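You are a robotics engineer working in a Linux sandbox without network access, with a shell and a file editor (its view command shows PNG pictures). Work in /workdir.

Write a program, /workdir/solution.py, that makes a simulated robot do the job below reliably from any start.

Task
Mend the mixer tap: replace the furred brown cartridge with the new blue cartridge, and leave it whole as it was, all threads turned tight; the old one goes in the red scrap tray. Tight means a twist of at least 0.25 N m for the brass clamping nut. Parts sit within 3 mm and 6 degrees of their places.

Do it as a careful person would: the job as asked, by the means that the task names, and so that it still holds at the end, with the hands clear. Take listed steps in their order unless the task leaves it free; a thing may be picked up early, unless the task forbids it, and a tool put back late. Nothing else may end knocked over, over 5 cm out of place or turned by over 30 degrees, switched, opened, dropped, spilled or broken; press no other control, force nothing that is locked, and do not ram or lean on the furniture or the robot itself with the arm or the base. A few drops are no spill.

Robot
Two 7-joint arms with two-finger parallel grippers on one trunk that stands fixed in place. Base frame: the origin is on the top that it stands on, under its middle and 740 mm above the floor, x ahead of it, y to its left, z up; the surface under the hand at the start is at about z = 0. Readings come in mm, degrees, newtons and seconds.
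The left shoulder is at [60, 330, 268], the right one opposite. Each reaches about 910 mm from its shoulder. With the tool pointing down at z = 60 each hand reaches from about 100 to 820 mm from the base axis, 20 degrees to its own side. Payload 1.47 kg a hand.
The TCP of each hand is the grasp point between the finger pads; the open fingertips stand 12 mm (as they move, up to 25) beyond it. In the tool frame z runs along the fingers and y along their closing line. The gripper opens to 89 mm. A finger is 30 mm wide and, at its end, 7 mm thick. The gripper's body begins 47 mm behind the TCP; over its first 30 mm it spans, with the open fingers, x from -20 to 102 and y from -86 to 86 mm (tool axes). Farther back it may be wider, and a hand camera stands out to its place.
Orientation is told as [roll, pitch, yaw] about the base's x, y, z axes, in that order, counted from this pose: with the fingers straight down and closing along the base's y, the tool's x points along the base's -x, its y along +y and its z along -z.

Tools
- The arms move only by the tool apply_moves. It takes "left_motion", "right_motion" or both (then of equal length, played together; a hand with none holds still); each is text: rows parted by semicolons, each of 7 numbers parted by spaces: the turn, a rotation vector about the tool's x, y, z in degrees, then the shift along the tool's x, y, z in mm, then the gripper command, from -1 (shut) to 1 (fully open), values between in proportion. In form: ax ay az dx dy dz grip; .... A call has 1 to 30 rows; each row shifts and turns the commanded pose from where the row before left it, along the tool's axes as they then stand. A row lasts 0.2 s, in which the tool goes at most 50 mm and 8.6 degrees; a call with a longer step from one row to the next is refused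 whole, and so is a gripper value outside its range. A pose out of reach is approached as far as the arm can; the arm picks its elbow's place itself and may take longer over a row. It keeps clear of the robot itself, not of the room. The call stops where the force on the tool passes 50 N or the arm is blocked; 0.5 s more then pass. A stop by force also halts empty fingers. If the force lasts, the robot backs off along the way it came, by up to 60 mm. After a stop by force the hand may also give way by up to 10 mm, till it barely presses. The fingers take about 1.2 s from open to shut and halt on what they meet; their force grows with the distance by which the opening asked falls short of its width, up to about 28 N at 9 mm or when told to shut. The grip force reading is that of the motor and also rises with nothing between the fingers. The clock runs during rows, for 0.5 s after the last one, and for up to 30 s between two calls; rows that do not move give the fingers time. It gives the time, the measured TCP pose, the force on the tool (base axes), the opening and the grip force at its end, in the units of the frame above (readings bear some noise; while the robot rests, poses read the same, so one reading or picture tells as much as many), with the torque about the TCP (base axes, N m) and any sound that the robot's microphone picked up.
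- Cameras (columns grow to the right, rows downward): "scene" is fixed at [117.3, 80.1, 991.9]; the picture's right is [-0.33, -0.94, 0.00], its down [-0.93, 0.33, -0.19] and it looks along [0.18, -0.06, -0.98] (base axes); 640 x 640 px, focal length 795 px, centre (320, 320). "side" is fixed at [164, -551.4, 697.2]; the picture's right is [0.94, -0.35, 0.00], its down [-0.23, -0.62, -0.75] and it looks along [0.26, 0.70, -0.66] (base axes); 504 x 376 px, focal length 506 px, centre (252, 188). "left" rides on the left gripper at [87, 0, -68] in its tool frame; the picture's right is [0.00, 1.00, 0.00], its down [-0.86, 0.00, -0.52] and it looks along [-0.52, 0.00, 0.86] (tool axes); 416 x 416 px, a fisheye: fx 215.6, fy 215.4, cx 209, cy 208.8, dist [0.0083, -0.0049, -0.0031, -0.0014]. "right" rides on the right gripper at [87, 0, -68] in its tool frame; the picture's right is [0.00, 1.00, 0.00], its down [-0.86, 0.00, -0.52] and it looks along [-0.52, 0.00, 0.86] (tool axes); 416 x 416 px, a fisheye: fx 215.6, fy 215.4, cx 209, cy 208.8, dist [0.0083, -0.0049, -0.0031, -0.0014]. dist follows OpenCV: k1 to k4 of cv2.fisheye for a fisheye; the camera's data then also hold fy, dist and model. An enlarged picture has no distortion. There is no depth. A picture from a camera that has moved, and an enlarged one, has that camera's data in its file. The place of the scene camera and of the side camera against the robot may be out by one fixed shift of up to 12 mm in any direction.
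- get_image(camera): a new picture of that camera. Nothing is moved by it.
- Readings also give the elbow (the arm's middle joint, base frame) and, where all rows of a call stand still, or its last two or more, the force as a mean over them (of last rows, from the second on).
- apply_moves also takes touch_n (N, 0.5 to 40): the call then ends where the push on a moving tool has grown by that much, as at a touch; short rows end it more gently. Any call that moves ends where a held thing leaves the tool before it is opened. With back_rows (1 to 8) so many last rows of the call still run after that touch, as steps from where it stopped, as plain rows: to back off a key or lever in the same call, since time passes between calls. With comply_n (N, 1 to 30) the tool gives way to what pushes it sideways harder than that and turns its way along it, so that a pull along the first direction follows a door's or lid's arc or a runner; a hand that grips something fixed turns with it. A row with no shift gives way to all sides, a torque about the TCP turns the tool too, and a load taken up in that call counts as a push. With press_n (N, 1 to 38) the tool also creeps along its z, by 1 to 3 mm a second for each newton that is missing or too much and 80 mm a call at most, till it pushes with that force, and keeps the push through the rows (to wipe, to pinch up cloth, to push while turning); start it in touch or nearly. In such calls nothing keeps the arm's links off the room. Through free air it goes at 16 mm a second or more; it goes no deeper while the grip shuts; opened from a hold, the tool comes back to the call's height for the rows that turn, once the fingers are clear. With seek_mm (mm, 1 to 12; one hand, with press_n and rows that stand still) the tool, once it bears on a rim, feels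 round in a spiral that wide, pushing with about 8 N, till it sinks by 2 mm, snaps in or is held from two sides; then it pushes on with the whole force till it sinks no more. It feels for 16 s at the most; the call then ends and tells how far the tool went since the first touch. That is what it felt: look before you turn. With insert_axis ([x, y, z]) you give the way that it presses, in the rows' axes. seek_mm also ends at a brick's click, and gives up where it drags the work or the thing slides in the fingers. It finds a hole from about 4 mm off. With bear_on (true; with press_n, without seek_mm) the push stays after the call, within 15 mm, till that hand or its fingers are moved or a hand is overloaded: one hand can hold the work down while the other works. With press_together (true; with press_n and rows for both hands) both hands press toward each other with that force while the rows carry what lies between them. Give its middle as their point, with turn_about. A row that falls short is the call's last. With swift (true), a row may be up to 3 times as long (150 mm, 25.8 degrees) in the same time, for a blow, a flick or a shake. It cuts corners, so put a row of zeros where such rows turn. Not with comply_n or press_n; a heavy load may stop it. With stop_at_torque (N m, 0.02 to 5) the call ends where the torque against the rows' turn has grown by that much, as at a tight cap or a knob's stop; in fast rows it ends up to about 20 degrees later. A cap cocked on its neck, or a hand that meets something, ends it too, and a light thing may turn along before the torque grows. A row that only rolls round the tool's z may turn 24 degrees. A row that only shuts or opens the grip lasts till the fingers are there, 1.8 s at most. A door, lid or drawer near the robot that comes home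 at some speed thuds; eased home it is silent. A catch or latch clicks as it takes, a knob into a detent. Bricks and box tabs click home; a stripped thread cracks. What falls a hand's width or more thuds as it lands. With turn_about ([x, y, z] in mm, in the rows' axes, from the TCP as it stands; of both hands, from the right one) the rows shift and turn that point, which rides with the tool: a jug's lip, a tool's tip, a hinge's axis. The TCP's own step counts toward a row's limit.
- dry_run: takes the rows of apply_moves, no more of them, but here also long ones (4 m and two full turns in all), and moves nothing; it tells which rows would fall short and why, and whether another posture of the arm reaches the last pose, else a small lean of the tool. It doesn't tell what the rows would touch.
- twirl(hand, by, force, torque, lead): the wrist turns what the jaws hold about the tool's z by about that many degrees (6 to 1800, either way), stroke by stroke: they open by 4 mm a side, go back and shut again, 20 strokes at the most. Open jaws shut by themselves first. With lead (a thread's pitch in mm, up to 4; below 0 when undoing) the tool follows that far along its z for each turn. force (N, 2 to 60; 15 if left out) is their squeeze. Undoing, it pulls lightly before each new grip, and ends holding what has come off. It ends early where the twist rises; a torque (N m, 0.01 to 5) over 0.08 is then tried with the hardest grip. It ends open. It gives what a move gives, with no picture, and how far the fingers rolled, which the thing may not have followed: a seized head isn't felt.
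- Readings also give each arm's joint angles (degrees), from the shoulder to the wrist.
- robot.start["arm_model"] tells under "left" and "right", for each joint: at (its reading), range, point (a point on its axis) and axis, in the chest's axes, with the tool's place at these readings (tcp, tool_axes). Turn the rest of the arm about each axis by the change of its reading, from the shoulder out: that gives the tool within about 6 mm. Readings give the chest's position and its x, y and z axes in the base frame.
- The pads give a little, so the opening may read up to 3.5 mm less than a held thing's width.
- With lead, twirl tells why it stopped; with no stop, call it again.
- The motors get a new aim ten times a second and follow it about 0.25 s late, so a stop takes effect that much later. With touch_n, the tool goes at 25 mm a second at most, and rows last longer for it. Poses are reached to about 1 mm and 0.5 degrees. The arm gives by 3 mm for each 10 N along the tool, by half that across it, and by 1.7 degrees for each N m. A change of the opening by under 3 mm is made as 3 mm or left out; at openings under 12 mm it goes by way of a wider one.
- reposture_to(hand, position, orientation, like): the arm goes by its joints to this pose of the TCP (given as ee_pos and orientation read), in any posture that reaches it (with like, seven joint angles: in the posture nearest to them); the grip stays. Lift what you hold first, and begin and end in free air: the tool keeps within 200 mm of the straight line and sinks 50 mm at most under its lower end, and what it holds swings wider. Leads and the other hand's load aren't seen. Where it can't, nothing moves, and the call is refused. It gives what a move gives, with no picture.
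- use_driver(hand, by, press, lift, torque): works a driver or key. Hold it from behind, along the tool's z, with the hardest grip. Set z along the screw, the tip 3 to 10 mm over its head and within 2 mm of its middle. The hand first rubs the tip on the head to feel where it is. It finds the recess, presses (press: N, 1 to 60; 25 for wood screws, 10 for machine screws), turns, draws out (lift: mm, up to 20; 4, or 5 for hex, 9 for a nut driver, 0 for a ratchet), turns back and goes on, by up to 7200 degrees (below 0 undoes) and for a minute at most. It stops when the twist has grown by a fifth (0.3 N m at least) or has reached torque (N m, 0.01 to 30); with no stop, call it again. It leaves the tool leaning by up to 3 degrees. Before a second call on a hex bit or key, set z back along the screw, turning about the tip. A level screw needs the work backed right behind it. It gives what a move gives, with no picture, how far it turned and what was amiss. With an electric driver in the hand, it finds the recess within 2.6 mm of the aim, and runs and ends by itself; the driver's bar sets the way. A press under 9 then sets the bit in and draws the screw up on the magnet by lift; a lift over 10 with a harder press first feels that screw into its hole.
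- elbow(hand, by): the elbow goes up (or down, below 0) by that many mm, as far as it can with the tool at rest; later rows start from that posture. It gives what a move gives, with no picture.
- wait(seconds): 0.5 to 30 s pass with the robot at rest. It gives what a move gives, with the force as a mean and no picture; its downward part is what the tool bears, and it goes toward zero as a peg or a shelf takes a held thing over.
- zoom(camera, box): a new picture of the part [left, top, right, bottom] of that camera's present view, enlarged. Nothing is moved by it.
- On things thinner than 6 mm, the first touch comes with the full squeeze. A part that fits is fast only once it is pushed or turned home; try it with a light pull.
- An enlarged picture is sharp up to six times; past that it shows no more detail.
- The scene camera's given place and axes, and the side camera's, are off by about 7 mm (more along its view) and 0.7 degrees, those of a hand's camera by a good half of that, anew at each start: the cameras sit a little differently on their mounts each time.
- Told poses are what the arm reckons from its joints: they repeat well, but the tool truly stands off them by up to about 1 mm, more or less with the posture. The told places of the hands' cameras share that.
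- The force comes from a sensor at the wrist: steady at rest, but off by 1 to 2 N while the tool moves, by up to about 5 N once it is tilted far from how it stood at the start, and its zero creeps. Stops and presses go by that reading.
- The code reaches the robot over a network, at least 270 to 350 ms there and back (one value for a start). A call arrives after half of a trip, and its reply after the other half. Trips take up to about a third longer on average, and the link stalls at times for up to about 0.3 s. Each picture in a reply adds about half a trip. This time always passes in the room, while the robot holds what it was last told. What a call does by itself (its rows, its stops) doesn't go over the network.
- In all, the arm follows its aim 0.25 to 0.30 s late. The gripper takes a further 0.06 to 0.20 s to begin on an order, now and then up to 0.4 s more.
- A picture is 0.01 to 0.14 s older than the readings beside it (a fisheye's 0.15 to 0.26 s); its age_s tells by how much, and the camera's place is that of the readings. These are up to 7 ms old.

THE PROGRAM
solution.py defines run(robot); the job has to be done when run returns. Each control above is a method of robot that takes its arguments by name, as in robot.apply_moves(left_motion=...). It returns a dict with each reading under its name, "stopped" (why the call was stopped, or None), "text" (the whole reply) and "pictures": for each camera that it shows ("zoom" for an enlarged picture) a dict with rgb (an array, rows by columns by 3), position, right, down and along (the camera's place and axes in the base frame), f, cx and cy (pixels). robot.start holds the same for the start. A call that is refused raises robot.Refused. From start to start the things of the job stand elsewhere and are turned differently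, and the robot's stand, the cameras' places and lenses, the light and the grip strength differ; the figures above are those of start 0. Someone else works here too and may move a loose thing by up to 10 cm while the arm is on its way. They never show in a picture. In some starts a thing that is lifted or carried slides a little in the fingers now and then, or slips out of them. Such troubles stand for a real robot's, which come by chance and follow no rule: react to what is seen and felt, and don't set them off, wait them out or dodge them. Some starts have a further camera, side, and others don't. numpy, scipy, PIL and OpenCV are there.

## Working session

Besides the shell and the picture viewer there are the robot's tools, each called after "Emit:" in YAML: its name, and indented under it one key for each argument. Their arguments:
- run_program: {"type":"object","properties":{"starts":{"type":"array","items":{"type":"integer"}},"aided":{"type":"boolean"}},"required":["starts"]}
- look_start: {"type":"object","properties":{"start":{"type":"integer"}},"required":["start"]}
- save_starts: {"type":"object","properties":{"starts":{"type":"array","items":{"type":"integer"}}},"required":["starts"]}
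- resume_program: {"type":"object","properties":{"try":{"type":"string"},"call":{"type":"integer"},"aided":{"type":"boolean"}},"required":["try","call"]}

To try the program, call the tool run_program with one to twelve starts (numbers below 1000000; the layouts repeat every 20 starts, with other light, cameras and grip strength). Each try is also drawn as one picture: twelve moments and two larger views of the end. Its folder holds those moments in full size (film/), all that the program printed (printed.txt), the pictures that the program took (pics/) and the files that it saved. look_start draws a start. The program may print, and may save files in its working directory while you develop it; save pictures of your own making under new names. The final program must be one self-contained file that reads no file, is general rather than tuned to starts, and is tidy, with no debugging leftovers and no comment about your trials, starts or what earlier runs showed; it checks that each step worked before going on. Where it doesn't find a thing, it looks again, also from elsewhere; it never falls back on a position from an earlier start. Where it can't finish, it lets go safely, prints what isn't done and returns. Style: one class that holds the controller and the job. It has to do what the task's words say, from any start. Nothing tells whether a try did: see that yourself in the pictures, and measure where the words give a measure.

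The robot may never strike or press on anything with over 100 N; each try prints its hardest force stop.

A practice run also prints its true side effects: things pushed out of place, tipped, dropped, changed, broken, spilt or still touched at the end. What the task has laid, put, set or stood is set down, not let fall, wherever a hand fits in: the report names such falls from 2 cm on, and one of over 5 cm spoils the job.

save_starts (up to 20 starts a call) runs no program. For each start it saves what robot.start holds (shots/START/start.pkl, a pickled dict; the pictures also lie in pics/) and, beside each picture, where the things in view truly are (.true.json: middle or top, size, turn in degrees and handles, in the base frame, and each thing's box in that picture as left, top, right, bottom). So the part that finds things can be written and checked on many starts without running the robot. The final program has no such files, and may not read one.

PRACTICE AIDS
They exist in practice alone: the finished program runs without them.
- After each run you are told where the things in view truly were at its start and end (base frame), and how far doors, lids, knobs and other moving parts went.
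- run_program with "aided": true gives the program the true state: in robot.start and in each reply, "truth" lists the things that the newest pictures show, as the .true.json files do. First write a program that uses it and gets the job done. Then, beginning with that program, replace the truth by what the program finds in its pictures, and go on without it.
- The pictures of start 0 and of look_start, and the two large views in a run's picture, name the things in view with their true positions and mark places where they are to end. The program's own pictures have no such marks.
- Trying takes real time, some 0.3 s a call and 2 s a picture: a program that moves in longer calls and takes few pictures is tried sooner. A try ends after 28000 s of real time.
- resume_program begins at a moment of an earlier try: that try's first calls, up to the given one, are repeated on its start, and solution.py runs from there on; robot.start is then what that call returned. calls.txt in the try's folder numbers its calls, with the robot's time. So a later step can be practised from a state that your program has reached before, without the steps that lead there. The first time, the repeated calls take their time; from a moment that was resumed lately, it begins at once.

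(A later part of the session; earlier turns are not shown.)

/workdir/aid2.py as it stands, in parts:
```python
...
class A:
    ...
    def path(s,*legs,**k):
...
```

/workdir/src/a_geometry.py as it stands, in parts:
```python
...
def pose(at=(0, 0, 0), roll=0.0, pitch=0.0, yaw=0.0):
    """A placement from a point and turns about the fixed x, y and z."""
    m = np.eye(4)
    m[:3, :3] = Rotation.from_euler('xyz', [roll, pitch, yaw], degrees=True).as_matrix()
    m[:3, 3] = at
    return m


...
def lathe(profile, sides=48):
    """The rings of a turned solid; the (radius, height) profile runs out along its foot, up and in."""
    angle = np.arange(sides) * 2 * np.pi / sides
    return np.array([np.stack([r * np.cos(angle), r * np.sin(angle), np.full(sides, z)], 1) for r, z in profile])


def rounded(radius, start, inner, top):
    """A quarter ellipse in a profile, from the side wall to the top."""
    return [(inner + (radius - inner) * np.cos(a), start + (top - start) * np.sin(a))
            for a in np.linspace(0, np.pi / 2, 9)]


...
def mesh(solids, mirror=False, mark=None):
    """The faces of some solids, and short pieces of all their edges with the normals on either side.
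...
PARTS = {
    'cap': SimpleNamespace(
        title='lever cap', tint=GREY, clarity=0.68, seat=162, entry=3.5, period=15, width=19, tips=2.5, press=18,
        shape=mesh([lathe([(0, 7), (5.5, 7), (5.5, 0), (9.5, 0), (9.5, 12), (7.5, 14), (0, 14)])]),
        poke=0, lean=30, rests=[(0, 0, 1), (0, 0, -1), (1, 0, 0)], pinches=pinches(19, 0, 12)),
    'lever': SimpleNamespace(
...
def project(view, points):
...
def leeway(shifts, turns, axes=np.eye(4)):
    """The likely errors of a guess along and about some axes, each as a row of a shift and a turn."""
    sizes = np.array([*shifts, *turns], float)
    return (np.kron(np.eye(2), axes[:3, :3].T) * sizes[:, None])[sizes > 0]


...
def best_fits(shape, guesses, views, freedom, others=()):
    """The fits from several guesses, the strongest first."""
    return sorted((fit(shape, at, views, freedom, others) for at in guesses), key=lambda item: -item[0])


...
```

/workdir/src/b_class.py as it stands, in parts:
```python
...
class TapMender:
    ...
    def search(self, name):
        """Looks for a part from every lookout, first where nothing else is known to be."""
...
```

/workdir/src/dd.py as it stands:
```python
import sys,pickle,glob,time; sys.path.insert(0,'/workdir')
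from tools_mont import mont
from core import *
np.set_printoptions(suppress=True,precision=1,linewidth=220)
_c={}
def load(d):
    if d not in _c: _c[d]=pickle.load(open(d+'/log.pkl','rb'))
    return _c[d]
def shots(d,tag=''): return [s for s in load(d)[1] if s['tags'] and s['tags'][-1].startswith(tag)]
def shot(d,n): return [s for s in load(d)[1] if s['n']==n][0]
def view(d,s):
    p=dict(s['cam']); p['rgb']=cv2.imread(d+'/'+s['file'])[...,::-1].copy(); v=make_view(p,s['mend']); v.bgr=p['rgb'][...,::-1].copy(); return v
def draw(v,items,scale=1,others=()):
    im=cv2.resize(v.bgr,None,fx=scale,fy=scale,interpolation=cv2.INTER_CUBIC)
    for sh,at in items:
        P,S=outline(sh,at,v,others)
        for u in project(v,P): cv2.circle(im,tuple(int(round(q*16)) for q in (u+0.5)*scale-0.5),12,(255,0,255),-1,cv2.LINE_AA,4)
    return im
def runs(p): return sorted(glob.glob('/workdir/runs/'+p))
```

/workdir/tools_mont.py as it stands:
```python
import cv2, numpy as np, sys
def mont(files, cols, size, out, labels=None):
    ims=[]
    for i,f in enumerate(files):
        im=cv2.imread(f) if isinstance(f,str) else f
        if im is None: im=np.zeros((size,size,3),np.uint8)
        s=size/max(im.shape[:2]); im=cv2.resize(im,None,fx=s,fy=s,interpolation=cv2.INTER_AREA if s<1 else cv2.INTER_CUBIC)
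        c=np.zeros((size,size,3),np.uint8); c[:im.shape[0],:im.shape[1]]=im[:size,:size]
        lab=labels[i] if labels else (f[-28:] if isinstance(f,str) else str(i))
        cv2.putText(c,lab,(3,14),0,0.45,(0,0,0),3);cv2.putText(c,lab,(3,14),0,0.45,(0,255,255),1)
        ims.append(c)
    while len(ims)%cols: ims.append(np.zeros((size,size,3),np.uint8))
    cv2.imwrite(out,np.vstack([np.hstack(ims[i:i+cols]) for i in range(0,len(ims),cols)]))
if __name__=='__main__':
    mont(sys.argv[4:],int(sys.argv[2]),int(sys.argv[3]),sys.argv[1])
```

```bash
cd /workdir/runs; grep -h "examine" 020_start*/log.txt 019*/log.txt | awk '{print}' | python3 -c "
import sys,re
for l in sys.stdin:
    m=re.search(r'ERR \[([^\]]*)\]',l)
    if m:
        e=[float(x) for x in m.group(1).split()]
        if max(map(abs,e))>4: print(l.rstrip()[:200])
"; cat > /tmp/c3.py <<'E'
import sys; sys.path.insert(0,'/workdir/src')
from dd import *
for d in runs('019*')+runs('020*'):
    calls,sh=load(d)
    J=np.array([r['left_joint angles'] for n,name,k,r,t in calls if 'left_joint angles' in r][4:])
    print(d[-12:],J.min(0),J.max(0))
E
python /tmp/c3.py
```

```text
 359    examine dome spot [426.6 413.7] w 0.19 at [392.1 423.4  38.1] tilt 89 | ERR [26.1 -3.6  8.1] yaw 0 truetilt 180 age 0 (1.2s)
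 121      examine lever spot [373.7 240.8] w 0.48 at [365.4 197.1  20.6] tilt 171 | ERR [ 0.4  4.1 -5.4] yaw -1 truetilt 0 age 0 (3.2s)
 143      examine lever spot [366.  197.6] w 0.52 at [332.1 205.9  23.2] tilt 88 | ERR [ -1.9   0.9 -10.8] yaw 0 truetilt 88 age 0 (3.8s)
 149      examine lever spot [332.1 205.9] w 0.47 at [333.  206.2  27.5] tilt 91 | ERR [-1.   1.2 -6.5] yaw 0 truetilt 88 age 0 (3.8s)
 224      examine new spot [373.7 243.8] w 0.34 at [390.3 225.7  24. ] tilt 90 | ERR [ 9.3 41.7  0. ] yaw 0 truetilt 90 age 0 (2.7s)
 395      examine cap spot [423.7  34.2] w 0.53 at [422.4  32.7  17. ] tilt 0 | ERR [ 3.4 -4.3  0. ] yaw 0 truetilt 0 age 0 (0.9s)
 439    examine lever spot [425.9 127.5] w 0.55 at [429.8 129.5  25.5] tilt 0 | ERR [ 4.8 -1.5 -0.5] yaw -0 truetilt 0 age 0 (3.3s)
 462    examine lever spot [425.7 128.1] w 0.52 at [429.1 127.7  25.5] tilt 0 | ERR [ 4.1 -1.3 -0.5] yaw -1 truetilt 0 age 0 (3.4s)
 488      examine lever spot [425.5 103.1] w 0.35 at [424.9  70.1  25.5] tilt 0 | ERR [-1.1 53.1 -0.5] yaw 173 truetilt 0 age 0 (3.0s)
 223        examine cap spot [12. 10.] w 0.57 at [-15.   30.6  45.9] tilt 86 | ERR [-364.   116.6   28.9] yaw 0 truetilt 180 age 0 (1.3s)
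 343        examine cap spot [-4. 44.] w 0.61 at [35.9 25.  12.2] tilt 93 | ERR [-313.1  111.    -4.8] yaw 0 truetilt 180 age 0 (1.4s)
 407        examine cap spot [220. 104.] w 0.52 at [222.4  90.6  39.4] tilt 90 | ERR [-126.6  176.6   22.4] yaw 0 truetilt 180 age 0 (1.1s)
 412      examine cap spot [222.4  90.6] w 0.18 at [241.3 108.3  49.3] tilt 76 | ERR [-107.7  194.3   32.3] yaw 0 truetilt 180 age 0 (1.1s)
 582        examine cap spot [484.  20.] w 0.24 at [504.1  16.9   9.6] tilt 92 | ERR [155.1 102.9  -7.4] yaw 0 truetilt 180 age 0 (1.0s)
 594        examine cap spot [220. 132.] w 0.21 at [236.2  92.1  30.3] tilt 80 | ERR [-112.8  178.1   13.3] yaw 0 truetilt 180 age 0 (1.1s)
 791        examine cap spot [506.  48.] w 0.29 at [478.4  86.1  14.2] tilt 75 | ERR [129.4 172.1  -2.8] yaw 0 truetilt 180 age 0 (1.1s)
1050        examine cap spot [616.  88.] w 0.29 at [603.   81.9  17.1] tilt 88 | ERR [254.  167.9   0.1] yaw 0 truetilt 180 age 0 (1.3s)
1075        examine cap spot [232.  38.] w 0.46 at [268.4  72.3  29.8] tilt 74 | ERR [-80.6 158.3  12.8] yaw 0 truetilt 180 age 0 (1.1s)
 110    examine new spot [498.1 280. ] w 0.70 at [502.  280.4   9.4] tilt 91 | ERR [ 2.   0.4 -4.6] yaw 0 truetilt 90 age 0 (3.6s)
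 327    examine lever spot [410.1  26.4] w 0.42 at [453.6  56.1  25.5] tilt 0 | ERR [ 26.6 -36.9  -0.5] yaw 101 truetilt 0 age 0 (3.2s)
 353      examine lever spot [365.9 195.4] w 0.31 at [360.1 214.6  25.5] tilt 0 | ERR [ 20.1 -36.4  -0.5] yaw 91 truetilt 0 age 0 (3.5s)
s/019_start5 [   5.2  -99.2 -116.3  103.1  -85.1   26.2 -168.3] [166.3  32.1  27.8 162.7  38.4 121.4 152.2]
s/019_start7 [  13.2  -48.3 -159.7  102.7  -33.3   25.2 -175.4] [174.   59.8  40.3 159.5  68.   93.2 172.6]
s/020_start0 [   7.4  -53.2  -91.2  102.9  -48.8   24.9 -159.7] [ 94.3  24.6  15.3 159.7  25.5  96.  158.6]
s/020_start1 [  22.9  -59.2 -103.6  103.1  -70.    29.6 -168.2] [117.5  28.1   8.7 157.5  33.5  98.  162.3]
/020_start10 [-104.7  -93.3 -136.8   57.4 -176.4  -94.8 -175.6] [163.9  71.7 137.5 172.2 162.9 115.1 168.3]
/020_start11 [  -9.6  -80.5 -129.5   87.8 -107.9    9.2 -175.5] [116.4  20.5  25.8 180.2  98.5 115.2 153.6]
/020_start13 [  34.5  -97.7 -164.5  103.   -69.2  -41.7 -175.7] [169.7  61.1   4.1 177.8 149.7 107.3 141.2]
/020_start19 [-127.4  -83.5 -130.9   50.2 -174.2  -85.7 -132.4] [147.1  99.1 138.  181.   10.5 105.1 162.4]
s/020_start2 [   1.1  -58.   -92.7  102.7  -70.6   18.3 -159.6] [ 76.2  22.   47.2 166.9  21.7  93.6 147.5]
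s/020_start3 [-104.1  -47.5  -79.4   26.3  -69.2  -95.4 -175.6] [141.6  94.  176.  154.5 176.6  91.5 127.3]
s/020_start4 [  28.8  -73.1 -168.8   56.5 -176.4  -94.8 -139.1] [176.   64.   15.2 181.1  15.5 108.3 167.3]
s/020_start6 [  26.8  -69.4  -50.1  102.8  -37.7   44.7 -139.8] [104.1  -3.9  11.2 153.6  15.5 110.6  53.9]
s/020_start8 [   2.1 -101.7 -168.5   75.2 -176.6  -94.7 -148.5] [175.8  65.   10.8 178.2  26.2 117.3 175.5]
s/020_start9 [ -91.1  -80.6 -109.9   77.9  -75.2  -64.9 -176. ] [160.6  32.2 125.6 163.8 123.7 103.3 142.6]
```

```bash
cd /workdir/runs; grep -n "examine\|==\|!!" 020_start3/log.txt | cut -c1-200 | head -60; grep -h "examine" 020_start*/log.txt | python3 -c "
import sys,re,collections
D=collections.defaultdict(list)
for l in sys.stdin:
    m=re.search(r'examine (\w+) .* w ([\d.]+) .*ERR \[([^\]]*)\].*truetilt (\d+)',l)
    if m:
        e=[float(x) for x in m.group(3).split()]
        if max(map(abs,e))<5: D[m.group(1),round(int(m.group(4))/90)].append(float(m.group(2)))
for k in sorted(D): print(k,sorted(D[k]))
"
```

```text
5:  29      examine new spot [ 242. -102.] w 0.74 at [ 244.9 -107.    49. ] tilt 0 | ERR [-0.1 -1.   0. ] yaw -1 truetilt 0 age 0 (2.8s)
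16:  49  == INVERT cap [306.0, -48.0, 17.0] 0
17:  56    examine cap spot [304.6 -50. ] w 0.64 at [305.5 -49.9  17. ] tilt 0 | ERR [-0.5 -1.9  0. ] yaw 0 truetilt 0 age 0 (1.1s)
25:  72  == INVERT cap [305.0, -49.0, 17.0] 0
26:  80    examine cap spot [304.2 -49.9] w 0.67 at [305.  -50.1  17. ] tilt 0 | ERR [-0.  -1.1  0. ] yaw 0 truetilt 0 age 0 (1.0s)
29:  86  == FETCHED cap
31:  92  == DROPPED cap [349.0, -86.0, 17.0] 180
33: 100      examine cap spot [315.  -59.5] w 0.43 at [347.9 -88.2  18. ] tilt 172 | ERR [-1.1 -2.2  1. ] yaw 0 truetilt 180 age 0 (1.0s)
37: 128        examine cap spot [716.  12.] w 0.00 NONE true [349.0, -86.0, 17.0] 180 (0.3s)
38: 152        examine cap spot [ 488. -142.] w 0.00 NONE true [349.0, -86.0, 17.0] 180 (0.3s)
39: 176        examine cap spot [758.  32.] w 0.00 NONE true [349.0, -86.0, 17.0] 180 (0.3s)
40: 223        examine cap spot [12. 10.] w 0.57 at [-15.   30.6  45.9] tilt 86 | ERR [-364.   116.6   28.9] yaw 0 truetilt 180 age 0 (1.3s)
41: 223      !! choose_grip cap LookupError("the hand can't get at the lever cap")
42: 223    !! take_off cap LookupError("the hand can't get at the lever cap")
44: 247      examine cap spot [-15.   30.6] w 0.00 NONE true [349.0, -86.0, 17.0] 180 (0.3s)
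47: 273        examine cap spot [ 12. 364.] w 0.00 NONE true [349.0, -86.0, 17.0] 180 (0.3s)
48: 297        examine cap spot [ 384. -230.] w 0.00 NONE true [349.0, -86.0, 17.0] 180 (0.3s)
49: 343        examine cap spot [-4. 44.] w 0.61 at [35.9 25.  12.2] tilt 93 | ERR [-313.1  111.    -4.8] yaw 0 truetilt 180 age 0 (1.4s)
50: 343      !! choose_grip cap LookupError("the hand can't get at the lever cap")
51: 343    !! take_off cap LookupError("the hand can't get at the lever cap")
53: 367      examine cap spot [35.9 25. ] w 0.00 NONE true [349.0, -86.0, 17.0] 180 (0.3s)
56: 394        examine cap spot [ 60. 490.] w 0.00 NONE true [349.0, -86.0, 17.0] 180 (0.3s)
57: 407        examine cap spot [220. 104.] w 0.52 at [222.4  90.6  39.4] tilt 90 | ERR [-126.6  176.6   22.4] yaw 0 truetilt 180 age 0 (1.1s)
58: 407      !! choose_grip cap LookupError("the hand can't get at the lever cap")
59: 407    !! take_off cap LookupError("the hand can't get at the lever cap")
61: 412      examine cap spot [222.4  90.6] w 0.18 at [241.3 108.3  49.3] tilt 76 | ERR [-107.7  194.3   32.3] yaw 0 truetilt 180 age 0 (1.1s)
64: 439        examine cap spot [628. -12.] w 0.00 NONE true [349.0, -86.0, 17.0] 180 (0.3s)
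65: 463        examine cap spot [664.  22.] w 0.00 NONE true [349.0, -86.0, 17.0] 180 (0.3s)
66: 470        examine cap spot [308. 200.] w 0.00 NONE true [349.0, -86.0, 17.0] 180 (0.7s)
67: 494        examine cap spot [726. 112.] w 0.00 NONE true [349.0, -86.0, 17.0] 180 (0.3s)
69: 521        examine cap spot [ 618. -124.] w 0.00 NONE true [349.0, -86.0, 17.0] 180 (0.3s)
70: 545        examine cap spot [758. 180.] w 0.00 NONE true [349.0, -86.0, 17.0] 180 (0.3s)
71: 569        examine cap spot [-36. -20.] w 0.00 NONE true [349.0, -86.0, 17.0] 180 (0.3s)
72: 582        examine cap spot [484.  20.] w 0.24 at [504.1  16.9   9.6] tilt 92 | ERR [155.1 102.9  -7.4] yaw 0 truetilt 180 age 0 (1.0s)
74: 594        examine cap spot [220. 132.] w 0.21 at [236.2  92.1  30.3] tilt 80 | ERR [-112.8  178.1   13.3] yaw 0 truetilt 180 age 0 (1.1s)
76: 608        !! examine cap LookupError('the hand met something on its way')
77: 608      !! search cap LookupError('the hand met something on its way')
78: 608    !! take_off cap LookupError('the hand met something on its way')
82: 635        examine cap spot [608. 694.] w 0.00 NONE true [349.0, -86.0, 17.0] 180 (0.3s)
83: 659        examine cap spot [630. 734.] w 0.00 NONE true [349.0, -86.0, 17.0] 180 (0.3s)
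84: 683        examine cap spot [584. 734.] w 0.00 NONE true [349.0, -86.0, 17.0] 180 (0.3s)
85: 707        examine cap spot [654. 694.] w 0.00 NONE true [349.0, -86.0, 17.0] 180 (0.3s)
87: 733        examine cap spot [758. 238.] w 0.00 NONE true [349.0, -86.0, 17.0] 180 (0.3s)
88: 757        examine cap spot [662. -80.] w 0.00 NONE true [349.0, -86.0, 17.0] 180 (0.3s)
90: 771        examine cap spot [524.  -6.] w 0.00 NONE true [349.0, -86.0, 17.0] 180 (0.7s)
91: 791        examine cap spot [506.  48.] w 0.29 at [478.4  86.1  14.2] tilt 75 | ERR [129.4 172.1  -2.8] yaw 0 truetilt 180 age 0 (1.1s)
93: 807        examine cap spot [560. 534.] w 0.00 NONE true [349.0, -86.0, 17.0] 180 (0.6s)
94: 822        examine cap spot [538. 574.] w 0.00 NONE true [349.0, -86.0, 17.0] 180 (0.7s)
96: 835        !! examine cap LookupError('the hand met something on its way')
97: 835      !! search cap LookupError('the hand met something on its way')
98: 835    !! take_off cap LookupError('the hand met something on its way')
102: 862        examine cap spot [598. 690.] w 0.00 NONE true [349.0, -86.0, 17.0] 180 (0.2s)
103: 886        examine cap spot [608. 738.] w 0.00 NONE true [349.0, -86.0, 17.0] 180 (0.2s)
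104: 910        examine cap spot [642. 700.] w 0.00 NONE true [349.0, -86.0, 17.0] 180 (0.2s)
105: 917        examine cap spot [320. 194.] w 0.00 NONE true [349.0, -86.0, 17.0] 180 (0.6s)
107: 944        examine cap spot [ 614. -114.] w 0.00 NONE true [349.0, -86.0, 17.0] 180 (0.2s)
108: 968        examine cap spot [758. 184.] w 0.00 NONE true [349.0, -86.0, 17.0] 180 (0.2s)
109: 992        examine cap spot [-36. -20.] w 0.00 NONE true [349.0, -86.0, 17.0] 180 (0.2s)
110:1016        examine cap spot [758. 126.] w 0.00 NONE true [349.0, -86.0, 17.0] 180 (0.2s)
113:1050        examine cap spot [616.  88.] w 0.29 at [603.   81.9  17.1] tilt 88 | ERR [254.  167.9   0.1] yaw 0 truetilt 180 age 0 (1.3s)
('cap', 0) [0.53, 0.56, 0.62, 0.64, 0.67, 0.68, 0.69, 0.71, 0.75, 0.75, 0.76, 0.84]
('cap', 1) [0.49, 0.68, 0.69, 0.76]
('cap', 2) [0.43, 0.56]
('dome', 0) [0.43, 0.45, 0.47, 0.47, 0.48, 0.48]
('dome', 1) [0.37, 0.39, 0.43, 0.48, 0.5]
('dome', 2) [0.28, 0.38, 0.46, 0.49, 0.57, 0.6, 0.62]
('lever', 0) [0.52, 0.55, 0.55, 0.56, 0.56, 0.56, 0.57, 0.58, 0.58, 0.58, 0.58, 0.59, 0.59, 0.6, 0.61, 0.66]
('new', 0) [0.6, 0.63, 0.65, 0.65, 0.65, 0.7, 0.74, 0.74, 0.77, 0.78, 0.78, 0.81, 0.81, 0.83]
('new', 1) [0.55, 0.56, 0.58, 0.58, 0.6, 0.61, 0.61, 0.61, 0.63, 0.65, 0.65, 0.65, 0.66, 0.68, 0.7, 0.73]
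('nut', 0) [0.67, 0.67, 0.68, 0.68, 0.69, 0.7]
('nut', 1) [0.66, 0.71, 0.74, 0.74]
('nut', 2) [0.39, 0.4, 0.43, 0.44, 0.45, 0.46, 0.48, 0.48, 0.48, 0.48, 0.51]
('ring', 0) [0.57, 0.63]
```

```bash
cd /workdir/src; cp b_class.py /tmp/b_class_020.py; cp a_geometry.py /tmp/a_geometry_020.py; cat > /tmp/c4.py <<'E'
import sys; sys.path.insert(0,'/workdir/src')
from dd import *
d='/workdir/runs/020_start3'
S=shots(d,'survey'); Q=shots(d,'search-cap')
print([s['n'] for s in Q][:6])
ims=[]
for s in S+Q[:3]:
    v=view(d,s); im=cv2.resize(v.bgr,None,fx=1.5,fy=1.5)
    u=project(v,[349,-86,17])*1.5; cv2.circle(im,tuple(int(x) for x in u),25,(0,255,0),1); ims.append(im)
cv2.imwrite('/workdir/v/a.png',np.vstack([np.hstack(ims[:3]),np.hstack(ims[3:])]))
E
python /tmp/c4.py
```

```text
[104, 249, 370, 415, 497, 585]
```

View /workdir/v/a.png

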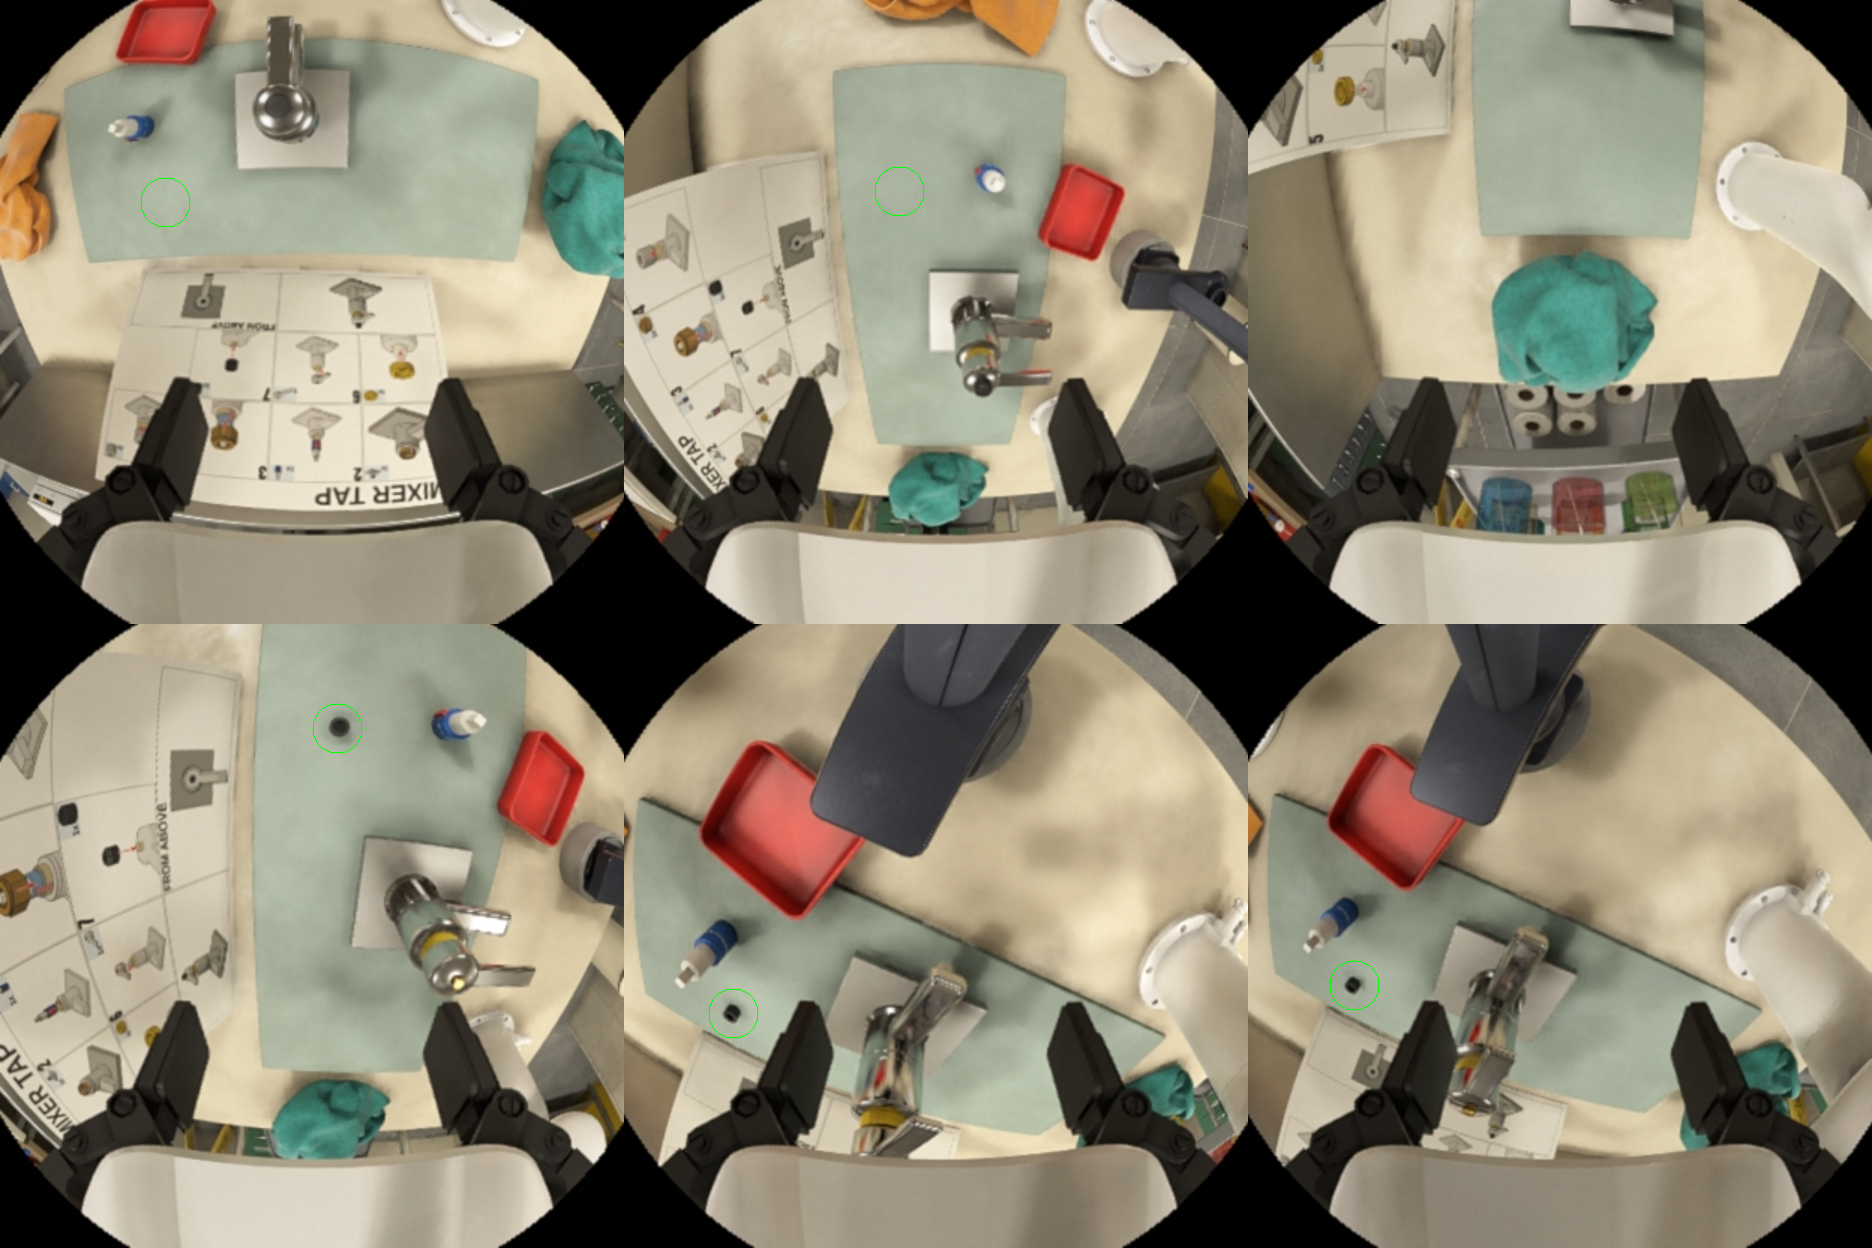

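```bash
cd /workdir/src; cat > /tmp/c5.py <<'E'
import sys,re; sys.path.insert(0,'/workdir/src')
from dd import *
def hexnut(profile):
    rings=lathe(profile); ang=np.radians(np.arange(48)*7.5%60-30)
    rings[1:3,:,:2]/=np.cos(ang)[:,None]; return rings
def bowl(radius,start,inner,top): return rounded(radius,start,inner,top)[::-1]
out=[(19.5,0),(21.4,0),(21.4,24),(21.3,24),(21.3,28.4),(20.6,29.1),(12,29.1),(11.3,28.4)]
M={'nut':[PARTS['nut'].shape,
   mesh([hexnut(out+[(19.5,26),(19.5,0)])]),
   mesh([hexnut(out+[*bowl(19.5,20,11.3,26),(19.5,0)])]),
   mesh([hexnut([(19,0)]+out[1:]+[*bowl(19,18,11.3,23),(19,0)])]),
   mesh([hexnut([(18.5,0)]+out[1:]+[*bowl(18.5,18,11.3,23),(18.5,0)])]),
   mesh([hexnut([(20,0)]+out[1:]+[*bowl(20,18,11.3,23),(20,0)])])],
 'dome':[PARTS['dome'].shape]+[mesh([lathe([(r,0),(27.7,0),*rounded(27.7,34.4,21.3,40.5),(11.85,41.1),*bowl(r,z-7,11.85,z),(r,0)])],mirror=m) for r,z,m in ((25.2,37,True),(25.2,39,True),(25.2,35,True),(25.7,38,True),(24.7,38,True))],
 'cap':[PARTS['cap'].shape]+[mesh([lathe([*p,(9.5,0),(9.5,12),(7.5,14),(0,14)])]) for p in ([(0,7),(6,7),(6,0)],[(0,7),(6.5,7),(6.5,0)],[*bowl(6,0.1,0,7),(6,0)],[*bowl(6.5,0.1,0,7),(6.5,0)],[*bowl(5.5,0.1,0,7),(5.5,0)])]}
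ims=[]
for d in runs('020*'):
    L=[l for l in open(d+'/log.txt') if ' examine ' in l and 'ERR' in l]
    for l in L:
        n=int(l.split()[0]); name=l.split()[2]
        e=[float(x) for x in re.search(r'ERR \[([^\]]*)\]',l).group(1).split()]; tt=int(re.search(r'truetilt (\d+)',l).group(1))
        if name not in M or max(map(abs,e))>5 or tt<170: continue
        S=[s for s in shots(d,'examine') if s['n']<=n][-2:]; V=[view(d,s) for s in S]
        c=np.array([float(x) for x in re.search(r' at \[([^\]]*)\]',l).group(1).split()])
        res=[]
        for sh in M[name]:
            G=[pose(c,yaw=y)@pose(roll=180)@pose(-sh.middle) for y in (range(0,60,10) if name=='nut' else [0])]
            w,at=best_fits(sh,G,V,leeway((1,1,1),(2,2,4)))[0]; res.append(w)
        print(d[-7:],n,name,np.round(res,2).tolist())
        if sum(1 for i in ims if i[0]==name)<2: ims.append((name,cv2.resize(V[1].bgr,(500,500))))
cv2.imwrite('/workdir/v/a.png',np.vstack([np.hstack([i[1] for i in ims[k::2]]) for k in (0,1)]))
E
python /tmp/c5.py
```

```text
start10 367 dome [0.62, 0.62, 0.6, 0.61, 0.57, 0.49]
start10 391 dome [0.57, 0.56, 0.54, 0.56, 0.48, 0.41]
start10 488 dome [0.46, 0.47, 0.47, 0.47, 0.45, 0.42]
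start11 283 nut [0.47, 0.65, 0.68, 0.67, 0.53, 0.55]
start11 307 nut [0.48, 0.67, 0.71, 0.62, 0.51, 0.55]
start13 231 dome [0.49, 0.48, 0.48, 0.48, 0.44, 0.42]
start13 301 dome [0.59, 0.58, 0.57, 0.55, 0.53, 0.48]
_start3 100 cap [0.43, 0.51, 0.37, 0.54, 0.39, 0.44]
_start8 98 cap [0.57, 0.69, 0.52, 0.75, 0.56, 0.61]
_start8 272 nut [0.47, 0.65, 0.69, 0.63, 0.56, 0.55]
_start8 296 nut [0.45, 0.63, 0.66, 0.56, 0.46, 0.54]
_start8 468 nut [0.29, 0.4, 0.43, 0.41, 0.35, 0.4]
_start8 554 nut [0.39, 0.51, 0.54, 0.5, 0.44, 0.48]
_start8 564 nut [0.4, 0.56, 0.6, 0.49, 0.43, 0.52]
_start8 588 nut [0.43, 0.59, 0.62, 0.55, 0.47, 0.52]
_start8 629 nut [0.48, 0.67, 0.72, 0.62, 0.51, 0.59]
_start9 198 nut [0.44, 0.59, 0.63, 0.57, 0.5, 0.53]
_start9 222 nut [0.46, 0.66, 0.7, 0.62, 0.53, 0.55]
```

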